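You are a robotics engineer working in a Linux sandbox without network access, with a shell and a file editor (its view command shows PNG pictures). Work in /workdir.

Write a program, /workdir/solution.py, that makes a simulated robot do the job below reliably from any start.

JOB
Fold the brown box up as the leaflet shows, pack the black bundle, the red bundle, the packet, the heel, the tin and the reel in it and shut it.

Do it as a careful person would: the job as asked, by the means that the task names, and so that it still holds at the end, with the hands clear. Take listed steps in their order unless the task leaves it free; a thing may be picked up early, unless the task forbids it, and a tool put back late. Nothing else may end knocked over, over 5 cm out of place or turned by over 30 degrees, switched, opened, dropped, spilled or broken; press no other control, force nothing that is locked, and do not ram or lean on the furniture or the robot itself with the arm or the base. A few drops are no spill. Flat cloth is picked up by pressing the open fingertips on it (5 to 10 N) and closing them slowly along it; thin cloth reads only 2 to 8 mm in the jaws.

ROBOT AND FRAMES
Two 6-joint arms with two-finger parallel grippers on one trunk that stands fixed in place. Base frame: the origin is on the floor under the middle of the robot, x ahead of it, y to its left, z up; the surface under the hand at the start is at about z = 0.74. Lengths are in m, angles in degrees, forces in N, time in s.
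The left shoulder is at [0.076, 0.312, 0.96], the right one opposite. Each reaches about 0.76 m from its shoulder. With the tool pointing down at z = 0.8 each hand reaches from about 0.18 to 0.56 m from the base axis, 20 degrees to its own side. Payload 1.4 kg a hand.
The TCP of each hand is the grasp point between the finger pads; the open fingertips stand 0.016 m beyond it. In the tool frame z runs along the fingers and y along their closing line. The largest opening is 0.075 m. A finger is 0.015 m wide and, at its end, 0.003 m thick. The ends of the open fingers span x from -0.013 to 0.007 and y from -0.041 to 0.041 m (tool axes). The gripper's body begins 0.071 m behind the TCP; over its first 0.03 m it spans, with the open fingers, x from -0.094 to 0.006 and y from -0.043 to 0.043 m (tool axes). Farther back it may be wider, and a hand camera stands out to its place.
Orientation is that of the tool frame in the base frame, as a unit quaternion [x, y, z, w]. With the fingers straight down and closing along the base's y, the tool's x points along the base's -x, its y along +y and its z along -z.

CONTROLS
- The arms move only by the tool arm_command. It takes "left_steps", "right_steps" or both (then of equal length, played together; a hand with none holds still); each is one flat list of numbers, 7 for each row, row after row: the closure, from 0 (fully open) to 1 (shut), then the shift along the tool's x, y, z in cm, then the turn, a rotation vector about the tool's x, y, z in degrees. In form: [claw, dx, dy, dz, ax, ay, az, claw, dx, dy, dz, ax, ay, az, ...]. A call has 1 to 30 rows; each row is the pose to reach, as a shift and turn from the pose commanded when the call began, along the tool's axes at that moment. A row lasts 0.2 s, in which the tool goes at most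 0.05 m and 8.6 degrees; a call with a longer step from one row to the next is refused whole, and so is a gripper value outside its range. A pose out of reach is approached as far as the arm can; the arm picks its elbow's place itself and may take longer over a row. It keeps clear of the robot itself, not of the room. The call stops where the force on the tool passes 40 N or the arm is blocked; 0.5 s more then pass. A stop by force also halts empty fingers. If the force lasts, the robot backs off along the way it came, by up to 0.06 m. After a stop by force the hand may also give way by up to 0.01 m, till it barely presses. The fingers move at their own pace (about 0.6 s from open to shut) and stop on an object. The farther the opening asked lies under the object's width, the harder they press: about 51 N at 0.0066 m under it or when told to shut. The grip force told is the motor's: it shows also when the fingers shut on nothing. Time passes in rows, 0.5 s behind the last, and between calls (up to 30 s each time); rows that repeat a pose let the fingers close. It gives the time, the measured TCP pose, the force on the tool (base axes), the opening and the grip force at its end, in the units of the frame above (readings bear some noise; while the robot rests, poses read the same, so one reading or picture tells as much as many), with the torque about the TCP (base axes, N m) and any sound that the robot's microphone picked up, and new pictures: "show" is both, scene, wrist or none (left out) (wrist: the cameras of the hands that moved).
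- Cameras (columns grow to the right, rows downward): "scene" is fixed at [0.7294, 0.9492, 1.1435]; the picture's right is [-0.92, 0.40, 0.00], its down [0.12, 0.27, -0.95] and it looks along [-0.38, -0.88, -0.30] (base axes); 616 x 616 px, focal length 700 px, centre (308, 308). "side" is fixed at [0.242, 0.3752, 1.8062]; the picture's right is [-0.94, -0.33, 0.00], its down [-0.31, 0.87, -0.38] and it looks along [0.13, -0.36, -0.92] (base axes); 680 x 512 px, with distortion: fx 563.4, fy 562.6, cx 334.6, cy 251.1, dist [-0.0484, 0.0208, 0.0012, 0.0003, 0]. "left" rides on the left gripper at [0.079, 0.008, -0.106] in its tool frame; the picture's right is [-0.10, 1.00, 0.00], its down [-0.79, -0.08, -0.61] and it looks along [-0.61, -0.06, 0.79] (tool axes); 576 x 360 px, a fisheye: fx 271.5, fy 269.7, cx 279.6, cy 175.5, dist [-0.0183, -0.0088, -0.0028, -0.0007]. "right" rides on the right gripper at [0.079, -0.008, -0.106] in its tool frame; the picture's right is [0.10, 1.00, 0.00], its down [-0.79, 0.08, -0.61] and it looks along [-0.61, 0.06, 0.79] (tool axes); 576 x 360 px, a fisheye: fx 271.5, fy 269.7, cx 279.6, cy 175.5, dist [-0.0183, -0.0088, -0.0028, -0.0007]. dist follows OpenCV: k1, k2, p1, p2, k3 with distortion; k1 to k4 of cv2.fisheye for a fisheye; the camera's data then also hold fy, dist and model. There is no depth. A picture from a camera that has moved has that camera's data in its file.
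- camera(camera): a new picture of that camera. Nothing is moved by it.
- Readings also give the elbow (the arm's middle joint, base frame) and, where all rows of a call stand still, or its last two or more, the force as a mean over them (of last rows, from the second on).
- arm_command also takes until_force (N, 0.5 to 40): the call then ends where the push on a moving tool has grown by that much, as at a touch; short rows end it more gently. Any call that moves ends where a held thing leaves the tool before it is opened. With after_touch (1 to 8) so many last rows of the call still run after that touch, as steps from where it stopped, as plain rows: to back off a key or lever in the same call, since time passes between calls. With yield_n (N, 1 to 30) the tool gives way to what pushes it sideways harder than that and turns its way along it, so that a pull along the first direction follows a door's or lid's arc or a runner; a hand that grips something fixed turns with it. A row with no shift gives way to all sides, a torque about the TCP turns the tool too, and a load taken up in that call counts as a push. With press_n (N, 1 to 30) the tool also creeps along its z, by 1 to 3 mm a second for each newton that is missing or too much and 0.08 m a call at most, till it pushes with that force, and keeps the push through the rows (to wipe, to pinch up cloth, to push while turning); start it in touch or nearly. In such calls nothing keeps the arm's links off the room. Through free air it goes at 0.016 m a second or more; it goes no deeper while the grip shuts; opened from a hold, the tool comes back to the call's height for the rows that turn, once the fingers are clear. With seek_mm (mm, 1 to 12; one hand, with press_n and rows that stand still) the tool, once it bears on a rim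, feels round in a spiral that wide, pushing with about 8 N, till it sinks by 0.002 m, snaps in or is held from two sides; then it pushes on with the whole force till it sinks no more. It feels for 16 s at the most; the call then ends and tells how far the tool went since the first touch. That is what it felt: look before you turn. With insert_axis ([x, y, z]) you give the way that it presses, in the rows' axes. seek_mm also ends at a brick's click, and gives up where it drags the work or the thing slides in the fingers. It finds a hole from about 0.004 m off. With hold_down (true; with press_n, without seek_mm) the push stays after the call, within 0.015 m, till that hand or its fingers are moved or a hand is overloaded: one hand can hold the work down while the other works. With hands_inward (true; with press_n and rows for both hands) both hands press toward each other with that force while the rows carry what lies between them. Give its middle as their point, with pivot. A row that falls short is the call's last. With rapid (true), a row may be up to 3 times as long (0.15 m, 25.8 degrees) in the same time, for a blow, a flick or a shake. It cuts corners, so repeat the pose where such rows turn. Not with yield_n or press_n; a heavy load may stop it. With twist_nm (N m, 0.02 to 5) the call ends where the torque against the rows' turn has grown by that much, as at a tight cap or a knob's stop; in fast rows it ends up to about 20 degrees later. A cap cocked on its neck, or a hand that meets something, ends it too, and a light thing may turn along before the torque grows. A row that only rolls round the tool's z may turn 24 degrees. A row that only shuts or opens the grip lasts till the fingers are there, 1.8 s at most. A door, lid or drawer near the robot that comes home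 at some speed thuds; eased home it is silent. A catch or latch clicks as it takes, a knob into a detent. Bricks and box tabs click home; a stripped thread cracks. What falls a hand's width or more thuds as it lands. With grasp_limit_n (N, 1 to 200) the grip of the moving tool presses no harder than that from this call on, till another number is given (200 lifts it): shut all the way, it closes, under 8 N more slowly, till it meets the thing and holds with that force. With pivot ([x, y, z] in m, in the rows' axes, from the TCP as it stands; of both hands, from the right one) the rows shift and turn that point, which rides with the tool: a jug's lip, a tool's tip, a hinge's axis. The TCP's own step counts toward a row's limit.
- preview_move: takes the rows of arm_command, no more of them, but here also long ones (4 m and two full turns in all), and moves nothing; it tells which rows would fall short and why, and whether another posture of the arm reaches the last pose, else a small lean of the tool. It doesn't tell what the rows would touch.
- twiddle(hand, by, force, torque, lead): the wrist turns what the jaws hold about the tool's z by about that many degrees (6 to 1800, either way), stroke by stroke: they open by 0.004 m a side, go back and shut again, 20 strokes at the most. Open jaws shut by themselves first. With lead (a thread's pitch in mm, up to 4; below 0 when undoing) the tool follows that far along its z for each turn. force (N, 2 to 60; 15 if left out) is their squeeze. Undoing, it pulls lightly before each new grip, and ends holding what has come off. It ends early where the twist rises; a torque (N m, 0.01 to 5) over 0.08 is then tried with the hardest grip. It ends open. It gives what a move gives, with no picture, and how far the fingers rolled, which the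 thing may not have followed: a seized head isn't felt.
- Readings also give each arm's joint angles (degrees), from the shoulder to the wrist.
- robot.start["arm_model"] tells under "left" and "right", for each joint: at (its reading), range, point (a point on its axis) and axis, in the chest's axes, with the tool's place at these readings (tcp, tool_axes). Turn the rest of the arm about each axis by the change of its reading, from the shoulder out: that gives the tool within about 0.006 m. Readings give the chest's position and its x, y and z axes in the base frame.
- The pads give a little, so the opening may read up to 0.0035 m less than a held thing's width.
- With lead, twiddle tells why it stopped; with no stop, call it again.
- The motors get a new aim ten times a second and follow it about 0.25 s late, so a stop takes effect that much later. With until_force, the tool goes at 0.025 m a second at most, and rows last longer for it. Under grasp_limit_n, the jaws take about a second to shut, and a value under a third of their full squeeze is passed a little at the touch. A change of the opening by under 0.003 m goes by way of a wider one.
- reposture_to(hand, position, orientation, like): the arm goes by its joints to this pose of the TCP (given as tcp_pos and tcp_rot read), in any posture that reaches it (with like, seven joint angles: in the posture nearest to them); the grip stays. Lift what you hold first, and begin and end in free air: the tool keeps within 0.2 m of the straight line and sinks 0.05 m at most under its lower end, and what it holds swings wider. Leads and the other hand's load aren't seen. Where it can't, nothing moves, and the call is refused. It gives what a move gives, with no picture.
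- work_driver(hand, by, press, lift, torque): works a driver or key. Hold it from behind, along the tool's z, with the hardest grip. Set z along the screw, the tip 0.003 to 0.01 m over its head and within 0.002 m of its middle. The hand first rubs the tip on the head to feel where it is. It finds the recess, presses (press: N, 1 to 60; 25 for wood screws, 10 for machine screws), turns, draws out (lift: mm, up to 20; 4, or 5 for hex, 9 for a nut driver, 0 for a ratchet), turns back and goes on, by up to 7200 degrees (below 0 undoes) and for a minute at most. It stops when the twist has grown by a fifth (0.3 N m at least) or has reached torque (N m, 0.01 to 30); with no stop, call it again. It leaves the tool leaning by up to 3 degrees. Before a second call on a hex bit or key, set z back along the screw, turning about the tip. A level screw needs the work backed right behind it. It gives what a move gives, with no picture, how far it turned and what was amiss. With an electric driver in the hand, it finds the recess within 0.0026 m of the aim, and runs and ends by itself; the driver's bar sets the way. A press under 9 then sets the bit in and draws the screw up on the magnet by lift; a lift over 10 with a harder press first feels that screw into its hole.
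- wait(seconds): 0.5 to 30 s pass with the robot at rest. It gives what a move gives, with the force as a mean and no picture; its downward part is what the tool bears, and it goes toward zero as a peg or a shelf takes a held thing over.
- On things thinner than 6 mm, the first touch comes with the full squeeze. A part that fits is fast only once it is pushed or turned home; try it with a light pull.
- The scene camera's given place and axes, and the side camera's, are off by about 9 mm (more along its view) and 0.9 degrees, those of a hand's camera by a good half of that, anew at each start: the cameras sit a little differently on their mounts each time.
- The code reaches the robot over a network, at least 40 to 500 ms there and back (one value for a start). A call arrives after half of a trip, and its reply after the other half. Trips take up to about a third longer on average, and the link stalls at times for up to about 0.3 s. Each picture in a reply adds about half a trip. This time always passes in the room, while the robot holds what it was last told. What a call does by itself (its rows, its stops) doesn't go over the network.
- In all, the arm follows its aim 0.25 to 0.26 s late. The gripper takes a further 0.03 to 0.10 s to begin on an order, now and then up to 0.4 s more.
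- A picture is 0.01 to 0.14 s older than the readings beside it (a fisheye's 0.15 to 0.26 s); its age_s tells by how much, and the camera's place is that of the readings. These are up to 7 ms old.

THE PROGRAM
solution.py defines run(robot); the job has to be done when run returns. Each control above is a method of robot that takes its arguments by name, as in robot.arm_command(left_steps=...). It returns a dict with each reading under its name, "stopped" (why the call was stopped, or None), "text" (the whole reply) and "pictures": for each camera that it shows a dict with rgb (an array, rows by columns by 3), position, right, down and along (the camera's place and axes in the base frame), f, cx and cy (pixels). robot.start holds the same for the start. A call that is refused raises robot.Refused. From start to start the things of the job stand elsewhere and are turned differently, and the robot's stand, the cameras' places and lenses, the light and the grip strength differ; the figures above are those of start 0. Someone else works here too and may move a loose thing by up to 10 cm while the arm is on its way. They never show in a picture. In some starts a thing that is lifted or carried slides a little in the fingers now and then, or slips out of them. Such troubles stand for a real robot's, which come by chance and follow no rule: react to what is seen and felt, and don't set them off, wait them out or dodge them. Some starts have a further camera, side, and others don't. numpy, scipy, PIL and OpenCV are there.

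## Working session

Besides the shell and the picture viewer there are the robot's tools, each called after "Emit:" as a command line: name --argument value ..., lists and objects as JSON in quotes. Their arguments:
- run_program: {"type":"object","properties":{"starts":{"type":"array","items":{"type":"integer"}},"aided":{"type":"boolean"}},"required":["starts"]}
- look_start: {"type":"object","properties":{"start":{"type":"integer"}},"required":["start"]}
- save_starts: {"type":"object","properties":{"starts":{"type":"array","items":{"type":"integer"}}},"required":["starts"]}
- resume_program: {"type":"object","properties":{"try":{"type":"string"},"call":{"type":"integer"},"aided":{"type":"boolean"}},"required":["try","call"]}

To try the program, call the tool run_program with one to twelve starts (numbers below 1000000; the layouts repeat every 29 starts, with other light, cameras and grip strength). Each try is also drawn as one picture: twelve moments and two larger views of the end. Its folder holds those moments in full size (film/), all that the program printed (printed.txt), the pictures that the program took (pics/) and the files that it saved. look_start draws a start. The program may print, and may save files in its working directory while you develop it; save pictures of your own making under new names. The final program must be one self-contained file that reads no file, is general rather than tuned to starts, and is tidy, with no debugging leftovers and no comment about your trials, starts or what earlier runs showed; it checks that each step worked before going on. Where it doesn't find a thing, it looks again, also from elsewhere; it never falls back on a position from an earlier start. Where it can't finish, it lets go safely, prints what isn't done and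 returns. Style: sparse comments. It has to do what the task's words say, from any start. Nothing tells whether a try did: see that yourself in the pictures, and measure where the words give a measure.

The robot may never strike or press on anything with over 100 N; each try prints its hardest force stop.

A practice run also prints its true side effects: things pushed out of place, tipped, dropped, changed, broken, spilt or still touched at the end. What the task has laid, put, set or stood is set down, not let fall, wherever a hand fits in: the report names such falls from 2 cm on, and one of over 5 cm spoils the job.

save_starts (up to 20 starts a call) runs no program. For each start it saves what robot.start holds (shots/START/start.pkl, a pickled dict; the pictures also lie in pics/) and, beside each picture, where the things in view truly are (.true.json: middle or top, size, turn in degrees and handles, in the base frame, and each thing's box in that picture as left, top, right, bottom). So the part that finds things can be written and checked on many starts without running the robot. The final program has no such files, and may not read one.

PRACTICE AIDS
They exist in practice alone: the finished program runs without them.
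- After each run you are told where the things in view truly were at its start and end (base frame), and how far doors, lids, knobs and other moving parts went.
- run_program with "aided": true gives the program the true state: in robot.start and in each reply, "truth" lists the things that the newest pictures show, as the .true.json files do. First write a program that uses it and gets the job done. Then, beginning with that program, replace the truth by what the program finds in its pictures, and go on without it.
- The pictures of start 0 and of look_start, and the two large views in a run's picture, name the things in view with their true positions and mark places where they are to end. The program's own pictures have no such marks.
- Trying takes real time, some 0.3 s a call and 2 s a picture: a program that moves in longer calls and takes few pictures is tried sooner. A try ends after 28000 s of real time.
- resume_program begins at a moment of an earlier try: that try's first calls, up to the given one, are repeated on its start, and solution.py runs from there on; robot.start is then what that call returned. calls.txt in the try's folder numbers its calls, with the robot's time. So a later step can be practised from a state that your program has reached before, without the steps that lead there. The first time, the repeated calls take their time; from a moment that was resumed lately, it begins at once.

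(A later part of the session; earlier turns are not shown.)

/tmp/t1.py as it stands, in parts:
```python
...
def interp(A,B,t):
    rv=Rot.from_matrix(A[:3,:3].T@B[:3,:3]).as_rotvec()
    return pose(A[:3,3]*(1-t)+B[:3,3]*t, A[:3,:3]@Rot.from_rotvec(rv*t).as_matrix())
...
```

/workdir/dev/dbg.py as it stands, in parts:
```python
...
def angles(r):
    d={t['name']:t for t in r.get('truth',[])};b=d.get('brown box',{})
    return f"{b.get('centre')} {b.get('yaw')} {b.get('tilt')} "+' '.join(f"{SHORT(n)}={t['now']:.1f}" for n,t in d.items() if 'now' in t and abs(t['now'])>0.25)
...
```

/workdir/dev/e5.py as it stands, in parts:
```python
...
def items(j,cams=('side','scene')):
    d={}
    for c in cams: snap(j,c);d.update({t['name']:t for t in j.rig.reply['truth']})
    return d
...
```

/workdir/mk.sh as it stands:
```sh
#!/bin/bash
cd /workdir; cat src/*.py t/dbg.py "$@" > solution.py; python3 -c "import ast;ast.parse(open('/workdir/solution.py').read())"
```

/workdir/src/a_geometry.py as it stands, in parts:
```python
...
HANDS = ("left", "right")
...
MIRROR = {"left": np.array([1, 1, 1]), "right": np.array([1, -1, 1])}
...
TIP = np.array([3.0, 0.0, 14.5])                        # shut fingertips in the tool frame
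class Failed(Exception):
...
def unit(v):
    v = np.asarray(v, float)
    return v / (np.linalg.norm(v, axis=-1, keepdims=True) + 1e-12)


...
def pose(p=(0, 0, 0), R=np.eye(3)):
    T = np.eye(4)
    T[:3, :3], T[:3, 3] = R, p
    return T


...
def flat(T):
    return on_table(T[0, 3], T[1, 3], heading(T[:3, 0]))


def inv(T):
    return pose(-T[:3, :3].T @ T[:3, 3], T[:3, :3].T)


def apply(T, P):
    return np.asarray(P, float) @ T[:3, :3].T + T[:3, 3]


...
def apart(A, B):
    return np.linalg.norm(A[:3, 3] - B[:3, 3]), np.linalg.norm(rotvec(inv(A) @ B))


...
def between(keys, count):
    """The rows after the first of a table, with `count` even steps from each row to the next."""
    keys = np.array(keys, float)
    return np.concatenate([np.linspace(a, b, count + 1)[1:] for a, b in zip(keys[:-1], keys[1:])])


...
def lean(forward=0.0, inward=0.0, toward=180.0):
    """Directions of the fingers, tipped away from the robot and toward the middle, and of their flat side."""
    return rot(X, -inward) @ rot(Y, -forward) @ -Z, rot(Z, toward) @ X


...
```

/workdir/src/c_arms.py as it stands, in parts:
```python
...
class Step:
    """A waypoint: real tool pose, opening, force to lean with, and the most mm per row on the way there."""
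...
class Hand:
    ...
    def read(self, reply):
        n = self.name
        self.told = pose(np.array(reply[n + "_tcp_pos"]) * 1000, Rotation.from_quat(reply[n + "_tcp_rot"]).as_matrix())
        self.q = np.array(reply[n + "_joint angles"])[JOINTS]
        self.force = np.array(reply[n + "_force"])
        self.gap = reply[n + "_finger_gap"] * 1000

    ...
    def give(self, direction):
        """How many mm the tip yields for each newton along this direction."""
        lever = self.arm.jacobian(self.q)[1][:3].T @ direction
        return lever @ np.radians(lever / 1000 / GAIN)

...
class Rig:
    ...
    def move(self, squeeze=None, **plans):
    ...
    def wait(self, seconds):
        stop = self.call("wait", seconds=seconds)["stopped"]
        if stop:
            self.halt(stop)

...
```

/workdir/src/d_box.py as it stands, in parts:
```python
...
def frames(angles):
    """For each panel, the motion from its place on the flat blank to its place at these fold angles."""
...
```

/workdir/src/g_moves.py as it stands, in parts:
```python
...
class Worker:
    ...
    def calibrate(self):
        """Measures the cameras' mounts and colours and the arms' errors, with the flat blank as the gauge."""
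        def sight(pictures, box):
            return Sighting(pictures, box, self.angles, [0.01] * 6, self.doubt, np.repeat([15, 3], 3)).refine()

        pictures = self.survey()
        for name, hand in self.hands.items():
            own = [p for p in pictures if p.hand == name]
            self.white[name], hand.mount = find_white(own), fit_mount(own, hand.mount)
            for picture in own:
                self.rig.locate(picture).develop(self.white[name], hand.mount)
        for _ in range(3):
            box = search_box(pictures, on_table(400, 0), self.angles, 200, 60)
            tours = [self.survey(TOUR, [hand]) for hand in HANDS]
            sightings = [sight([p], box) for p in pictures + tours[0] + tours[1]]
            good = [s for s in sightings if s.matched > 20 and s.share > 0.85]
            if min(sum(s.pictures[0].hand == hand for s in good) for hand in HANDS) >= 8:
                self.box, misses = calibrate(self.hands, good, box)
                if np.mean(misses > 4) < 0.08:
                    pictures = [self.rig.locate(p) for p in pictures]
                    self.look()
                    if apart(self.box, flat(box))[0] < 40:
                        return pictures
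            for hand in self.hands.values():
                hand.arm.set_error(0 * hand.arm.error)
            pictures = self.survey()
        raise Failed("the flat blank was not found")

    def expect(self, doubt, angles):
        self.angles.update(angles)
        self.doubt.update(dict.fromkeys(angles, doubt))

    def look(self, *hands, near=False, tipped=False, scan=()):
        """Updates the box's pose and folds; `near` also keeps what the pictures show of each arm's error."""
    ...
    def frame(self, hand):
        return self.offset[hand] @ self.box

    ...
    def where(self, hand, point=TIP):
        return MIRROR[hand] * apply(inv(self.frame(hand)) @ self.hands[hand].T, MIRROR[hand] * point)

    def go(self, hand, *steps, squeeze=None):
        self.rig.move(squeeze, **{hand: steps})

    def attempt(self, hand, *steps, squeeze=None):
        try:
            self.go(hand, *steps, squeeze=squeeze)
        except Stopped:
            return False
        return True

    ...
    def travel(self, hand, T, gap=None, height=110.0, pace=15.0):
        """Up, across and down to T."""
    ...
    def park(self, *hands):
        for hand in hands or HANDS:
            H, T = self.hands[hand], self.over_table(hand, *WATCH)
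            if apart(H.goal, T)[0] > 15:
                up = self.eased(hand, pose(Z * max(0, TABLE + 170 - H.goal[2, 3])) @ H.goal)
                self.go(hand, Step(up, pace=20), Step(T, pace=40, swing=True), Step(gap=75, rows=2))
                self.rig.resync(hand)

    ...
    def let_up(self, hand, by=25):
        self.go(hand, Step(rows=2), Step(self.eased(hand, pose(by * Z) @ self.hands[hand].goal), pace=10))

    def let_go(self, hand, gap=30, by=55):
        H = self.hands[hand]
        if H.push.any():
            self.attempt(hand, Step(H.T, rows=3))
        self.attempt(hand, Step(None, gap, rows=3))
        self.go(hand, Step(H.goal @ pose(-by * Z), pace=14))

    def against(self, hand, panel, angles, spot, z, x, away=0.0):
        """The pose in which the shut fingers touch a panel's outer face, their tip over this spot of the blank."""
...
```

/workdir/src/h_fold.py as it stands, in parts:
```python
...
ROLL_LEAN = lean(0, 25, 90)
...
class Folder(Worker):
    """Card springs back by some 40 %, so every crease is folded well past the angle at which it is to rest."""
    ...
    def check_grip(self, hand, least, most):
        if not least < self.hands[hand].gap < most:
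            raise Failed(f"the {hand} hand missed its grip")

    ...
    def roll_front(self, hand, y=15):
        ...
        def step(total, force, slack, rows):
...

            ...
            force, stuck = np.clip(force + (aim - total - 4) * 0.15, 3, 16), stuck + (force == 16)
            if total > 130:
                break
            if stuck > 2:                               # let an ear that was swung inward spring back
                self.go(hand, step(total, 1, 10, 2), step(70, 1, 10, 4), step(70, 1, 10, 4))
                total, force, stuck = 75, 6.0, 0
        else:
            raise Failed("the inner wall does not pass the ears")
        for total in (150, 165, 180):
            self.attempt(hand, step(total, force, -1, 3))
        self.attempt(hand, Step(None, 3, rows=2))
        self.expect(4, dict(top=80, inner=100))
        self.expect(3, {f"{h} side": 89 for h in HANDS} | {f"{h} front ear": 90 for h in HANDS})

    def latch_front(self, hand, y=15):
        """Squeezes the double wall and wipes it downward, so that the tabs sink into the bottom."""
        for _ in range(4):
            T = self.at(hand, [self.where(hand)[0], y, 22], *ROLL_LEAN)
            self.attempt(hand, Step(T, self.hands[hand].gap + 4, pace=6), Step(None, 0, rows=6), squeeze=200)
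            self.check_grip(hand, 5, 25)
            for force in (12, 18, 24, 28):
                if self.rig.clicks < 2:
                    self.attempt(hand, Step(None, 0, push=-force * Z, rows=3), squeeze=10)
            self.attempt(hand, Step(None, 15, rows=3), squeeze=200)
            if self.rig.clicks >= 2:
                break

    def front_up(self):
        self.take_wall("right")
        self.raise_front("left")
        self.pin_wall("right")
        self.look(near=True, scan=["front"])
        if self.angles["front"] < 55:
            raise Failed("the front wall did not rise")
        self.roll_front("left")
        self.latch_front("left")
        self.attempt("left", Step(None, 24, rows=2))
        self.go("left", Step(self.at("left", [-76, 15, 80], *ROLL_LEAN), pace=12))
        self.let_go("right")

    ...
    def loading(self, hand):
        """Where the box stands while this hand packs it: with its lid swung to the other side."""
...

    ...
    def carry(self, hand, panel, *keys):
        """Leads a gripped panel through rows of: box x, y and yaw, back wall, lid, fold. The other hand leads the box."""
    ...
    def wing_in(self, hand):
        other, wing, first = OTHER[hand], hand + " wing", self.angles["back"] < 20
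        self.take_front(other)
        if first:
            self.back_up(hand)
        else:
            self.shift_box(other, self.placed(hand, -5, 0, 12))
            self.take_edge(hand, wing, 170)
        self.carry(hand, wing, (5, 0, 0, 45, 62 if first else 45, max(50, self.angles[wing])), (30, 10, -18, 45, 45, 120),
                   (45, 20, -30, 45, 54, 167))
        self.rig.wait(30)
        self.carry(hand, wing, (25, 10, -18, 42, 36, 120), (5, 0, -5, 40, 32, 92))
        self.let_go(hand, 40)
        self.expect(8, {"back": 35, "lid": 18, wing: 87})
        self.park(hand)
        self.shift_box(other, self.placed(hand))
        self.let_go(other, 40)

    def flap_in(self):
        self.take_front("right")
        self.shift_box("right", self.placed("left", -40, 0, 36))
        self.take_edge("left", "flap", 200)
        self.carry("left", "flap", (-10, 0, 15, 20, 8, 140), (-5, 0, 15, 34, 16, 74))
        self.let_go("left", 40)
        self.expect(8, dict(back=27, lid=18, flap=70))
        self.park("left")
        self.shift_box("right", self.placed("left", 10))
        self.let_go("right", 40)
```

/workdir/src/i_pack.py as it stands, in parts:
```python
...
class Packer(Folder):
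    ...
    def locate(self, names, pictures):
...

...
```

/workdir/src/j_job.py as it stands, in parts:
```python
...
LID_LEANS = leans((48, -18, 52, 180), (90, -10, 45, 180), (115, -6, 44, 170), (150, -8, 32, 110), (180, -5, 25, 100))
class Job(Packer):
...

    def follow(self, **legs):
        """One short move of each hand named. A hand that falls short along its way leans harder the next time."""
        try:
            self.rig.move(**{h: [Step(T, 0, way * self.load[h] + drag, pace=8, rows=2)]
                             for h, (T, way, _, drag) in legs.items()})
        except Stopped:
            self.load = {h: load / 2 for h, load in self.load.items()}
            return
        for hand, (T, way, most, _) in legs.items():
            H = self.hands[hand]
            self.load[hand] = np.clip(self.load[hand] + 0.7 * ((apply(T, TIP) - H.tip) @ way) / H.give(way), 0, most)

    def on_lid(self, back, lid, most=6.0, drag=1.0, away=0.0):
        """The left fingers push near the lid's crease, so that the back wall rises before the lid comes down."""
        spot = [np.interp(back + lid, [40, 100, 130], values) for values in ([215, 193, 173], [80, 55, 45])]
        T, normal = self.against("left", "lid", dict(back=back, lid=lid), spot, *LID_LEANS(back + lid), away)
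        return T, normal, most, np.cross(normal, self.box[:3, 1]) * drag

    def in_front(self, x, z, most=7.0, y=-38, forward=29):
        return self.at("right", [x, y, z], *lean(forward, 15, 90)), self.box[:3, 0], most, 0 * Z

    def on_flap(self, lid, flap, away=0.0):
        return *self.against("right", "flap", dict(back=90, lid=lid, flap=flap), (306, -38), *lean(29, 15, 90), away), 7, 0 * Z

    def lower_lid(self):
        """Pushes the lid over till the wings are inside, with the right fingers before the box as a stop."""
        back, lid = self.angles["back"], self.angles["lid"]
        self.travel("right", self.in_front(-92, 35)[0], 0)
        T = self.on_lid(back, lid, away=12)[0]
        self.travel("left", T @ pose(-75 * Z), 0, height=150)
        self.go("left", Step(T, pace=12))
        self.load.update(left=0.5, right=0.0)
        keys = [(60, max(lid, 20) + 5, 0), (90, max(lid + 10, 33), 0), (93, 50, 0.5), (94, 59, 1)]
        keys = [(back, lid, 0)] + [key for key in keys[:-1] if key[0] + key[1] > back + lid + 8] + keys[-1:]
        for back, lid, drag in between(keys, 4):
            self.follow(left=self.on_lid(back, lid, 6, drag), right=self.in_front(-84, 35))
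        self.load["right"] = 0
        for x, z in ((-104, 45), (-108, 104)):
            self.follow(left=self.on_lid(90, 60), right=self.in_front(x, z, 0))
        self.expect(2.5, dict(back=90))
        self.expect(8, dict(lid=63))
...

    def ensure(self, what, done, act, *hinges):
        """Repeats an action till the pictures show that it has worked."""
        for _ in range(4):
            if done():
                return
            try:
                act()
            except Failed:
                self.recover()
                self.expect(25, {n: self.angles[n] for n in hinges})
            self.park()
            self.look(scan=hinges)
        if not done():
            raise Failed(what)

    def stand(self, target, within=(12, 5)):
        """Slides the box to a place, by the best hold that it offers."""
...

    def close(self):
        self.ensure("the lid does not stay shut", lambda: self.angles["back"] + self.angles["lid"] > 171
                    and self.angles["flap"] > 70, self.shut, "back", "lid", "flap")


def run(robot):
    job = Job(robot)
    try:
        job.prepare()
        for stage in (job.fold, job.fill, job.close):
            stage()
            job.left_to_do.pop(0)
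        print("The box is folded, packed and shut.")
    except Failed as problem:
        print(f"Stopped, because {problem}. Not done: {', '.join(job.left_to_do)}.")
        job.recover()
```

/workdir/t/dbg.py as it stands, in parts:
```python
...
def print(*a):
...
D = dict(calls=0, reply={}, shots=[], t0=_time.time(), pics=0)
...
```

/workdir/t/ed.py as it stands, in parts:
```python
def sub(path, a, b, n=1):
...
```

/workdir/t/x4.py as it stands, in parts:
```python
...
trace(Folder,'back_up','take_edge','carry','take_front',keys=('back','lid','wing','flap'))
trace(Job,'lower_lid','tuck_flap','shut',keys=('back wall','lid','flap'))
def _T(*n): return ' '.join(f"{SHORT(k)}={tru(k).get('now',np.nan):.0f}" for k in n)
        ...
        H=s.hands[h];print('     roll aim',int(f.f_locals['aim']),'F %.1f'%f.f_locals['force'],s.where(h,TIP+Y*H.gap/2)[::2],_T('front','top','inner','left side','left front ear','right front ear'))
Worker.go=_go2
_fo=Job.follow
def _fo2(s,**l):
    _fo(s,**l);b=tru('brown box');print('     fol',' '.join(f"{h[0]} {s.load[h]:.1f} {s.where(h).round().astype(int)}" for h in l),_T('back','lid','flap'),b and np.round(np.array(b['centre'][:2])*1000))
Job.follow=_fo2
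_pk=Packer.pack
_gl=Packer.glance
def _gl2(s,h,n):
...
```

View /tmp/a.png

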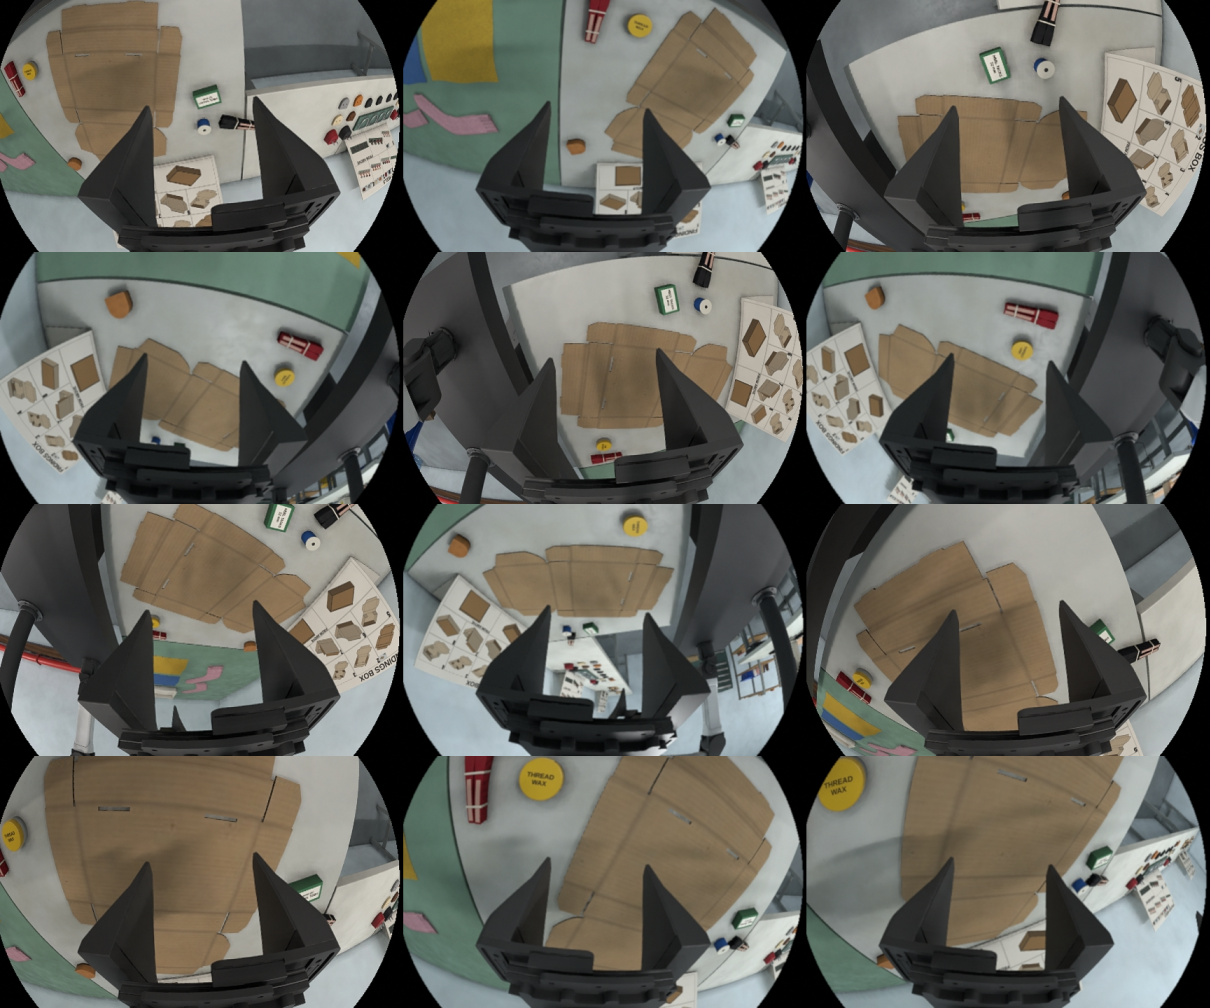

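```bash
cd /workdir && f(){ grep -E "^#($2) " runs/087_start$1/replies.txt | python3 -c "
import sys,re
for l in sys.stdin:
    g=lambda k:(re.search(k+r': ([^|]*)',l) or [0,''])[1].strip()
    print(l.split()[0],g('left_tcp_pos'),g('left_force'),'gap',g('left_finger_gap'),g('left_grasp_force'),'| R',g('right_tcp_pos'),g('right_force'),(re.search('(stopped[^|]{0,70}|heard[^|]*)',l) or [''])[0])
"; }; f 21 "29[4-9]|30[0-9]|31[0-2]"; echo; f 0 "26[5-9]|27[0-7]"; for s in 2 7 11 14 23; do grep -E "roll_front|latch_front|SOUND" runs/087_start$s/log.txt | cut -c1-120; done; f 2 "32[0-9]|33[0-3]"
```

```text
#294 [0.3003, -0.0073, 0.7891] [1.8, 1.0, 7.2] gap 0.0408 0.2 | R [0.3845, -0.1171, 0.7693] [1.1, 0.2, 22.4] 
#295 [0.2993, -0.0074, 0.7868] [1.0, 0.4, 6.9] gap 0.036 1.1 | R [0.3845, -0.1171, 0.7693] [0.7, 0.8, 22.7] 
#296 [0.2991, -0.0065, 0.7849] [0.8, 0.5, 6.2] gap 0.036 1.5 | R [0.3844, -0.1171, 0.7693] [0.1, 0.3, 22.0] 
#297 [0.295, -0.0075, 0.7839] [0.5, 3.1, 8.1] gap 0.026 1.8 | R [0.3844, -0.1172, 0.7693] [0.5, -0.1, 22.0] 
#298 [0.292, -0.0075, 0.7842] [2.0, 2.2, 6.7] gap 0.0193 11.3 | R [0.3844, -0.1172, 0.7693] [0.7, 0.6, 23.3] 
#299 [0.2895, -0.0079, 0.785] [0.7, 1.1, 4.7] gap 0.016 40.1 | R [0.3844, -0.1172, 0.7692] [1.0, -0.4, 22.0] 
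#300 [0.2911, -0.0073, 0.7841] [-4.4, 5.3, 6.7] gap 0.0159 39.4 | R [0.3844, -0.1173, 0.7692] [1.8, 1.0, 21.5] 
#301 [0.2928, -0.0081, 0.7837] [-4.4, 1.0, 2.6] gap 0.0164 50.5 | R [0.3844, -0.1174, 0.7692] [1.0, 0.1, 21.4] 
#302 [0.2907, -0.0072, 0.7824] [0.0, -1.5, 15.8] gap 0.0168 14.1 | R [0.3844, -0.1174, 0.7692] [1.8, 0.3, 22.3] 
#303 [0.2886, -0.0045, 0.7806] [-1.1, -1.9, 19.7] gap 0.0169 13.8 | R [0.3844, -0.1174, 0.7692] [0.7, -0.5, 21.8] 
#304 [0.2859, -0.0033, 0.7786] [-0.8, -1.6, 24.9] gap 0.0169 13.7 | R [0.3845, -0.1174, 0.7691] [2.4, 1.6, 21.4] 
#305 [0.2847, -0.0017, 0.7746] [-0.6, -0.7, 26.7] gap 0.0172 15.0 | R [0.3844, -0.1174, 0.7691] [1.4, 1.1, 21.8] 
#306 [0.291, -0.0095, 0.7842] [0.6, 1.0, -1.3] gap 0.0172 14.2 | R [0.3843, -0.1174, 0.7691] [0.3, -0.1, 23.1] 
#307 [0.292, -0.0092, 0.7854] [-3.5, 2.0, 2.9] gap 0.0155 53.0 | R [0.3843, -0.1175, 0.7691] [2.0, -0.1, 22.1] 
#308 [0.2899, -0.0077, 0.7838] [0.0, -0.5, 13.4] gap 0.016 13.9 | R [0.3843, -0.1175, 0.7691] [2.0, 0.2, 23.5] 
#309 [0.2871, -0.0063, 0.7822] [0.5, -1.1, 19.7] gap 0.016 14.2 | R [0.3844, -0.1175, 0.7691] [1.3, 0.4, 23.1] 
#310 [0.2858, -0.0043, 0.7804] [-0.6, -0.1, 26.1] gap 0.016 14.1 | R [0.3844, -0.1175, 0.7691] [2.1, 0.4, 21.5] 
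#311 [0.284, -0.0027, 0.7756] [0.6, -1.3, 25.8] gap 0.0166 12.9 | R [0.3844, -0.1175, 0.7691] [1.9, -0.3, 22.3] 
#312 [0.2905, -0.0104, 0.785] [0.1, 0.2, -2.0] gap 0.0166 12.8 | R [0.3842, -0.1175, 0.7691] [-0.1, 0.5, 23.4] 

#265 [0.3028, 0.0397, 0.7926] [0.4, 0.8, 6.4] gap 0.0519 0.1 | R [0.3819, -0.0757, 0.7683] [1.5, -0.2, 23.7] 
#266 [0.3041, 0.0385, 0.7861] [-0.5, 0.4, 6.6] gap 0.0439 0.5 | R [0.3819, -0.0757, 0.7683] [0.3, 0.1, 24.4] 
#267 [0.2991, 0.0375, 0.7817] [0.5, 0.4, 6.8] gap 0.0354 3.0 | R [0.3819, -0.0757, 0.7683] [0.8, -0.4, 25.4] 
#268 [0.2977, 0.0355, 0.7789] [-0.5, 0.3, 0.5] gap 0.0299 2.4 | R [0.3834, -0.0753, 0.7712] [-0.5, -0.5, 2.8] stopped in row 3 (left hand): the held thing left the tool; the commanded pos
#269 [0.2964, 0.0377, 0.7758] [0.1, -0.7, 5.1] gap 0.0261 2.5 | R [0.382, -0.0756, 0.7684] [-0.6, -0.5, 24.3] 
#270 [0.2923, 0.0361, 0.7768] [-0.2, -0.7, 4.2] gap 0.0205 21.3 | R [0.3821, -0.0756, 0.7683] [-1.4, -0.5, 25.8] 
#271 [0.2899, 0.0363, 0.7778] [0.2, -0.3, 3.3] gap 0.0132 29.8 | R [0.3822, -0.0757, 0.7683] [-2.0, -0.7, 24.8] 
#272 [0.2892, 0.0372, 0.7769] [-2.7, 2.4, 7.1] gap 0.0086 38.1 | R [0.3822, -0.0757, 0.7683] [0.6, -1.3, 25.2] 
#273 [0.2894, 0.0375, 0.7742] [-1.3, -1.6, -0.2] gap 0.0085 50.6 | R [0.3822, -0.0757, 0.7683] [-1.2, -0.7, 26.4] 
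#274 [0.287, 0.0388, 0.7723] [0.0, -1.6, 11.7] gap 0.0093 13.9 | R [0.3823, -0.0756, 0.7683] [-0.2, -0.8, 24.5] 
#275 [0.2856, 0.0408, 0.7637] [2.5, -2.3, 11.3] gap 0.0095 11.0 | R [0.3823, -0.0756, 0.7683] [-1.5, -0.5, 24.9] heard: click, click

#276 [0.2907, 0.0362, 0.7754] [0.6, 0.4, -0.9] gap 0.0152 0.0 | R [0.3822, -0.0757, 0.7683] [-1.0, 0.2, 24.8] 
#277 [0.2885, 0.0375, 0.7731] [-0.2, 0.7, 0.8] gap 0.0244 0.0 | R [0.3822, -0.0756, 0.7683] [0.1, 0.1, 24.7] 
#325 roll_front left g14.2/2.0 (361,28) y-1 t0 top=77 inner=90 front=90 Rside=90 Rbear=94 Lfear=90 Rfear=90 Lside=90
   SOUND 335 heard: click, click
#336 latch_front left g15.5/1.9 (361,29) y-1 t0 Rside=90 inner=98 front=90 top=81 Lfear=90 Rbear=94 Rfear=90 Lside=89
#409 roll_front left g13.5/2.2 (364,-27) y-1 t0 inner=97 front=90 top=74 Rside=91 Rbear=99 Lfear=90 Rfear=90 Lside=90
   SOUND 411 heard: click, click
#413 latch_front left g15.6/2.2 (363,-27) y-1 t0 Rside=91 front=90 inner=98 top=81 Lfear=90 Rbear=99 Rfear=90 Lside=90
#307 roll_front left g8.8/2.1 (366,-20) y-3 t0 inner=110 front=90 top=70 Rside=90 Rbear=100 Lfear=90 Rfear=90 Lside=90
   SOUND 309 heard: click, click
#310 latch_front left g15.5/2.1 (364,-20) y-2 t0 inner=98 front=90 top=81 Rside=90 Rbear=100 Lfear=90 Rfear=90 Lside=90
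#311 roll_front left g16.8/2.3 (364,-23) y0 t0 inner=80 top=85 front=89 Rside=91 Rbear=94 Lfear=90 Rfear=90 Lside=90
   SOUND 319 heard: click, click
#320 latch_front left g15.3/2.3 (363,-24) y0 t0 inner=99 front=90 Rside=91 top=80 Lfear=90 Rbear=94 Rfear=90 Lside=90
   SOUND 752 heard: thud
#310 roll_front left g15.0/2.2 (361,-29) y-4 t0 inner=91 front=89 top=77 Rside=90 Rbear=98 Lfear=90 Rfear=90 Lside=90
   SOUND 313 heard: click, click
#315 latch_front left g22.3/2.2 (361,-29) y-4 t0 front=90 inner=99 Rside=90 top=81 Rbear=98 Lfear=90 Rfear=90 Lside=90
#320 [0.2925, 0.0422, 0.7848] [-0.3, 0.5, 3.2] gap 0.0364 2.6 | R [0.378, -0.0745, 0.7668] [-2.5, -0.3, 5.3] stopped in row 2 (left hand): the held thing left the tool; the commanded pos
#321 [0.2919, 0.0424, 0.7835] [0.4, 0.7, 6.2] gap 0.0364 2.5 | R [0.3771, -0.0756, 0.7646] [1.0, 0.4, 21.3] 
#322 [0.2891, 0.0435, 0.7812] [-1.8, -0.3, 7.7] gap 0.0269 3.8 | R [0.3771, -0.0756, 0.7645] [-0.8, 0.4, 22.2] 
#323 [0.2846, 0.0421, 0.7816] [0.0, 1.5, 5.5] gap 0.02 18.6 | R [0.377, -0.0755, 0.7645] [0.1, -0.3, 23.7] 
#324 [0.2814, 0.0417, 0.7817] [-0.1, 0.6, 6.8] gap 0.0158 34.5 | R [0.377, -0.0755, 0.7644] [-1.0, -0.7, 23.1] 
#325 [0.2826, 0.0429, 0.7806] [-4.9, 4.4, 11.4] gap 0.0142 58.1 | R [0.3771, -0.0755, 0.7644] [0.6, 1.1, 21.6] 
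#326 [0.2803, 0.0426, 0.7774] [-1.9, -1.0, -0.2] gap 0.0082 40.2 | R [0.3772, -0.0756, 0.7645] [-0.7, -0.7, 23.9] 
#327 [0.2801, 0.0446, 0.7752] [-0.5, -0.7, 11.8] gap 0.0082 41.6 | R [0.3772, -0.0756, 0.7645] [-0.6, 1.0, 22.2] 
#328 [0.2793, 0.0458, 0.774] [-0.2, -0.6, 19.8] gap 0.0082 40.8 | R [0.3773, -0.0756, 0.7644] [-0.7, -0.4, 22.0] 
#329 [0.2772, 0.0488, 0.7707] [-2.9, -1.0, 24.0] gap 0.0082 41.2 | R [0.3773, -0.0755, 0.7644] [0.0, -0.1, 22.9] 
#330 [0.276, 0.0494, 0.7685] [0.3, -1.3, 26.6] gap 0.0082 40.9 | R [0.3773, -0.0755, 0.7644] [0.6, 0.8, 22.3] 
#331 [0.2807, 0.0552, 0.7601] [-0.9, 0.3, 6.8] gap 0.0143 0.1 | R [0.3788, -0.0747, 0.7667] [-2.3, -0.3, 3.0] stopped in row 2 (left hand): the force on the tool passed its limit at 40 N 
#332 [0.2808, 0.055, 0.7602] [0.6, 0.1, 5.9] gap 0.0146 0.0 | R [0.3761, -0.0776, 0.7631] [1.0, 1.4, 25.8] 
#333 [0.2796, 0.0469, 0.7752] [-0.3, -0.5, -0.2] gap 0.0085 57.9 | R [0.376, -0.0775, 0.7629] [0.0, 0.4, 26.1] 
```

```bash
cd /workdir && cat t/ed.py
python3 - <<'E'
exec(open('/workdir/t/ed.py').read())
sub(G,'''                self.box, misses = calibrate(self.hands, good, box)
                if np.mean(misses > 4) < 0.08:
                    pictures = [self.rig.locate(p) for p in pictures]
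                    self.look()
                    if apart(self.box, flat(box))[0] < 40:
                        return pictures
''','''                self.box, misses = calibrate(self.hands, good, box)
                if np.mean(misses > 4) < 0.08 and self.look().share > 0.8:
                    return [self.rig.locate(p) for p in pictures]
''')
sub(H,'''        for total in (150, 165, 180):
            self.attempt(hand, step(total, force, -1, 3))
        self.attempt(hand, Step(None, 3, rows=2))
        self.expect(4, dict(top=80, inner=100))
        self.expect(3, {f"{h} side": 89 for h in HANDS} | {f"{h} front ear": 90 for h in HANDS})
''','''        self.expect(3, {f"{h} side": 89 for h in HANDS} | {f"{h} front ear": 90 for h in HANDS})
''')
s=open(H).read()
a=s.index('    def latch_front');b=s.index('    def front_up')
s=s[:a]+'''    def latch_front(self, hand, y=15):
        """Squeezes the double wall low down, where its tabs don't jam, and wipes it downward till they click home."""
        H = self.hands[hand]

        def at(gap, z, down=0.0):
            return Step(self.at(hand, [max(gap, 8) / 2 - 80, y, z], *ROLL_LEAN), gap, -down * Z, pace=6, rows=3)

        for _ in range(5):
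            for down in (4, 8, 12):
                self.attempt(hand, at(29, 12, down))
                if self.where(hand)[2] < 16:
                    break
            self.attempt(hand, at(21, 13), at(12, 14), at(0, 14, -2))
            self.check_grip(hand, 5, 25)
            light = H.gap - 0.8
            for down in (8, 14, 20, 26):
                if self.rig.clicks < 2 and light < 11 and self.where(hand)[2] > 8:
                    self.attempt(hand, Step(None, light, push=-down * Z, rows=3))
            if self.rig.clicks >= 2:
                return self.expect(4, dict(top=80, inner=100))
        raise Failed("the tabs did not click")

'''+s[b:]
open(H,'w').write(s)
sub(H,'''(45, 20, -30, 45, 54, 167))''','''(45, 20, -30, 45, 54, 167))''')
sub(H,'''        self.carry("left", "flap", (-10, 0, 15, 20, 8, 140), (-5, 0, 15, 34, 16, 74))
''','''        self.carry("left", "flap", (-10, 0, 15, 20, 8, 144))
        self.rig.wait(30)
        self.carry("left", "flap", (-5, 0, 15, 34, 16, 78))
''')
s=open(J).read()
a=s.index('    def follow');b=s.index('    def ensure')
s=s[:a]+'''    def follow(self, **legs):
        """One short move of each hand named. A hand that falls short along its way leans harder the next time."""
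        for hand, (_, _, bounds, _) in legs.items():
            self.load[hand] = np.clip(self.load[hand], *bounds)
        try:
            self.rig.move(**{h: [Step(T, 0, way * self.load[h] + drag, pace=8, rows=2)]
                             for h, (T, way, _, drag) in legs.items()})
        except Stopped:
            self.load = {h: load / 2 for h, load in self.load.items()}
            return
        for hand, (T, way, bounds, _) in legs.items():
            H = self.hands[hand]
            self.load[hand] = np.clip(self.load[hand] + 0.7 * ((apply(T, TIP) - H.tip) @ way) / H.give(way), *bounds)

    def on_lid(self, back, lid, bounds=(0, 6), drag=1.0, away=0.0):
        """The left fingers push near the lid's crease, so that the back wall rises before the lid comes down."""
        spot = [np.interp(back + lid, [40, 100, 130], values) for values in ([215, 193, 173], [80, 55, 45])]
        T, normal = self.against("left", "lid", dict(back=back, lid=lid), spot, *LID_LEANS(back + lid), away)
        return T, normal, bounds, np.cross(normal, self.box[:3, 1]) * drag

    def in_front(self, x, z, most=7.0, y=-38, forward=29):
        return self.at("right", [x, y, z], *lean(forward, 15, 90)), self.box[:3, 0], (0, most), 0 * Z

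    def on_flap(self, swing, flap, out=31.0, away=0.0):
        """The right fingertips `out` mm from the flap's crease. They push toward the lid's crease, so the lid stays up."""
        back = np.clip(self.angles["back"], 82, 90)
        T = self.against("right", "flap", dict(back=back, lid=swing - back, flap=flap), (277 + out, -38),
                         *lean(29, 15, 90), away)[0]
        return T, unit(apply(self.frame("right"), [80, 38, 55]) - apply(T, TIP)), (0, 0 if away else 7), 0 * Z

    def swing(self):
        """How far the lid has turned from lying open; 180 when it is shut."""
        return self.angles["back"] + self.angles["lid"]

    def lower_lid(self):
        """Pushes the lid over till the wings are inside, with the right fingers before the box as a stop."""
        back, lid = self.angles["back"], self.angles["lid"]
        self.travel("right", self.in_front(-92, 35)[0], 0)
        T = self.on_lid(back, lid, away=12)[0]
        self.travel("left", T @ pose(-75 * Z), 0, height=150)
        self.go("left", Step(T, pace=12))
        self.load.update(left=0.5, right=0.0)
        keys = [(60, max(lid, 20) + 5, 0), (90, max(lid + 10, 33), 0), (93, 50, 0.5), (94, 57, 1)]
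        keys = [(back, lid, 0)] + [key for key in keys[:-1] if key[0] + key[1] > back + lid + 8] + keys[-1:]
        for back, lid, drag in between(keys, 4):
            self.follow(left=self.on_lid(back, lid, drag=drag), right=self.in_front(-84, 35))
        for x, z in ((-104, 45), (-108, 104)):
            self.follow(left=self.on_lid(90, 59), right=self.in_front(x, z, 0))
        self.expect(3, dict(back=88))
        self.expect(8, dict(lid=63))

    def bend_flap(self):
        """Bends the flap till it will clear the front wall; how far from its crease the fingertips are, or None."""
        self.look(near=True, scan=["flap"])
        if not 140 < self.swing() < 165:
            raise Failed("the lid is not where the flap can be tucked")
        swing = min(self.swing(), 151)
        for _ in range(2):
            self.follow(left=self.on_lid(90, swing - 91), right=self.on_flap(self.swing(), self.angles["flap"], away=8))
            self.look(near=True)
        swing, first, load = self.swing(), self.angles["flap"], self.load["left"]
        for t in np.linspace(0, 1, 5):
            self.follow(left=self.on_lid(90, swing - 90, (load + 1.5 * t, 8)),
                        right=self.on_flap(swing - 3 * t, first + (108 - first) * t))
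        self.expect(3, dict(back=87, lid=swing - 88))
        for more in (2, 2.7, 3.4, None):
            self.expect(12, dict(flap=95))
            self.look(near=True, scan=["flap"])
            crease = apply(frames(self.angles)["lid"], [277, 38, 0])
            out = np.linalg.norm((self.where("right") - crease)[::2])
            if not 18 < out < 41 or self.swing() > 162:
                break
            if self.angles["flap"] > 96:
                return out
            for _ in range(2 * bool(more)):
                self.follow(left=self.on_lid(90, swing - 90, (load + more, 8)), right=self.on_flap(swing - 3, 110, out))
        for x in (-80, -108):
            self.follow(left=self.on_lid(90, 59, (0, load)), right=self.in_front(x, 104, 0))
        self.expect(15, dict(flap=75))

    def tuck_flap(self):
        """Lowers the lid and goes down with its flap behind the front wall."""
        self.stand(self.loading("right"), (15, 6))
        self.lower_lid()
        out = self.bend_flap() or self.bend_flap() or self.bend_flap()
        if not out:
            raise Failed("the flap could not be bent")
        bounds, last = (self.load["left"], 10), 180 - np.degrees(np.arcsin((out + 1) / 148.7))
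        for swing in np.linspace(self.swing(), last, 8)[1:]:
            self.follow(left=self.on_lid(90, swing - 89, bounds), right=self.on_flap(swing, 108, out))
        self.follow(left=self.on_lid(90, last - 87, bounds), right=self.on_flap(last + 1, 108, out))
        for lid, x, z in ((82, -80, 56), (86, -100, 88), (89, -100, 88)):
            self.follow(left=self.on_lid(90, lid, bounds, 1.5), right=self.in_front(x, z, 0))
        self.let_go("left", 0, 50)
        self.expect(8, dict(back=87, lid=86))
        self.expect(1, dict(flap=90))

    def press_lid(self):
        self.travel("right", self.in_front(-50, 85, y=58, forward=8)[0], 0)
        self.load["right"] = 0
        for z in (68, 55, 48, 44, 42, 42):
            self.follow(right=(self.in_front(-50, z, y=58, forward=8)[0], -Z, (0, 12), 0 * Z))
        self.rig.wait(20)
        self.let_up("right", 60)
        self.rig.wait(20)
        self.expect(5, dict(back=87, lid=91))

'''+s[b:]
a=s.index('    def close');b=s.index('def run')
s=s[:a]+'''    def close(self):
        def shut():
            if self.swing() < 165:
                self.look(scan=["flap"])
                self.tuck_flap()
                self.park()
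                self.look(scan=["back", "lid"])
            if self.swing() >= 165:
                self.press_lid()
            else:
                self.expect(25, dict(flap=60))

        self.ensure("the lid does not stay shut", lambda: self.swing() > 174, shut, "back", "lid")


'''+s[b:]
open(J,'w').write(s)
s=open('/workdir/t/x4.py').read()
s=s.replace("'lower_lid','tuck_flap','shut'","'lower_lid','bend_flap','tuck_flap','press_lid'")
s=s.replace("""f"{h[0]} {s.load[h]:.1f} {s.where(h).round().astype(int)}\"""","""f"{h[0]} {s.load[h]:.1f} {s.where(h).round().astype(int)}{(MIRROR[h]*apply(inv(s.frame(h))@l[h][0],TIP))[::2].round().astype(int)}\"""")
s=s.replace("Worker.go=_go2","""Worker.go=_go2
_at=Worker.attempt
def _at2(s,h,*st,**k):
    r=_at(s,h,*st,**k)
    if sys._getframe(1).f_code.co_name=='latch_front': print('     latch',s.where(h)[::2],'gap %.1f'%s.hands[h].gap,'grip',D['reply'].get(h+'_grasp_force'),'F %.0f'%s.hands[h].push[2],_T('front','top','inner'))
    return r
Worker.attempt=_at2""")
open('/workdir/t/x4.py','w').write(s)
E
cat t/d3.py | head -60
```

```text
def sub(path, a, b, n=1):
    path='/workdir/'+path;s=open(path).read(); assert s.count(a)>=1,(path,a); open(path,'w').write(s.replace(a,b) if n==0 else s.replace(a,b,n))
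def cut(path, a, b, new):
    path='/workdir/'+path;s=open(path).read(); i=s.index(a); j=s.index(b,i) if b else len(s); open(path,'w').write(s[:i]+new+s[j:])
G,H,I,J='src/g_moves.py','src/h_fold.py','src/i_pack.py','src/j_job.py'
exec(open('/workdir/t/off.py').read())
import inspect
class _R:
    class Refused(Exception): pass
    start=ST
def _send(self,rows,*a):
    for n in rows[0]:
        H=self.hands[n];H.sent=rows[-1][n][0];H.q=H.aim;H.gap=max(2,75*(1-H.claw))
    return dict(stopped=None,text='')
Rig.send=_send;Rig.wait=Rig.resync=Rig.call=Rig.picture=Worker.look=Folder.check_grip=lambda s,*a,**k:None
_at=Worker.attempt
def fake(s,h,*a,**k):
    r=_at(s,h,*a,**k)
    if a[0].gap in (39,30) and a[0].push.any(): s.hands[h].gap=42
    return r
Worker.attempt=fake
_rows=Hand.rows;W={}
def rows(s,step):
    f=[x.function for x in inspect.stack(0)[3:8] if x.function not in('go','move','attempt','<module>','<listcomp>','fake','both','follow')];k=s.name[0]+':'+'<'.join(f[:2])
    try: o=_rows(s,step)
    except Failed: W[k]=(-99,0);s.aim=s.aim;return [(s.sent,s.claw)]
    m=np.minimum(s.aim-s.arm.low,s.arm.high-s.aim);m[1]+=10
    if m.min()<W.get(k,(6,))[0]: W[k]=(int(m.min()),int(m.argmin()))
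    return o
Hand.rows=rows
Packer.glance=lambda *a:True;Packer.locate=lambda s,*a:s.places.update(dict.fromkeys(SLOTS));Worker.picture=lambda *a:None
def pick(s,h,n): s.hands[h].gap=30;return 4
Packer.pick=pick
_rec=Packer.recover
def rec(s):
    import traceback;e=sys.exc_info()[1];print('  rec',e,[f.name for f in traceback.extract_tb(e.__traceback__)][-4:]);_rec(s)
Packer.recover=rec
for hx,hy in eval(sys.argv[1]):
    W.clear();j=Job(_R());j.box=j.home=on_table(hx,hy);j.park();j.edge=200;j.middle=0
    Folder.latch_front=lambda s,h:setattr(s.rig,'clicks',2)
    j.places={n:on_table(x,np.sign(SLOTS[n][1])*230) for n,x in zip(SLOTS,(720,320,480,320,700,480))}
    for f in (j.fold,j.fill,j.close):
        try: f()
        except Failed as e: print('FAILED',f.__name__,e)
    print(hx,hy,{k:v for k,v in W.items() if 'park' not in k})
```

```bash
cd /workdir && python3 - <<'E'
s=open('t/d3.py').read()
s=s.replace("_at=Worker.attempt","""def _lk(s,*a,**k):
    if inspect.stack(0)[1].function=='bend_flap' and s.angles['flap']==95: s.angles['flap']=100
Worker.look=_lk
_at=Worker.attempt""")
s=s.replace("Folder.latch_front=lambda s,h:setattr(s.rig,'clicks',2)","Folder.latch_front=lambda s,h,f=LF:(setattr(s.rig,'clicks',2),f(s,h))")
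s=s.replace("for hx,hy in eval","LF=Folder.latch_front\nfor hx,hy in eval")
open('t/d3.py','w').write(s)
E
python3 t/d3.py "[(355,-30),(362,30)]" && ./mk.sh t/x4.py
```

```text
355 -30 {'r:shift_box<flap_in': (5, 5)}
362 30 {'r:let_up<ear_in': (5, 3), 'r:raise_front<front_up': (2, 3), 'l:carry<flap_in': (5, 3), 'l:travel<lower_lid': (0, 2)}
```

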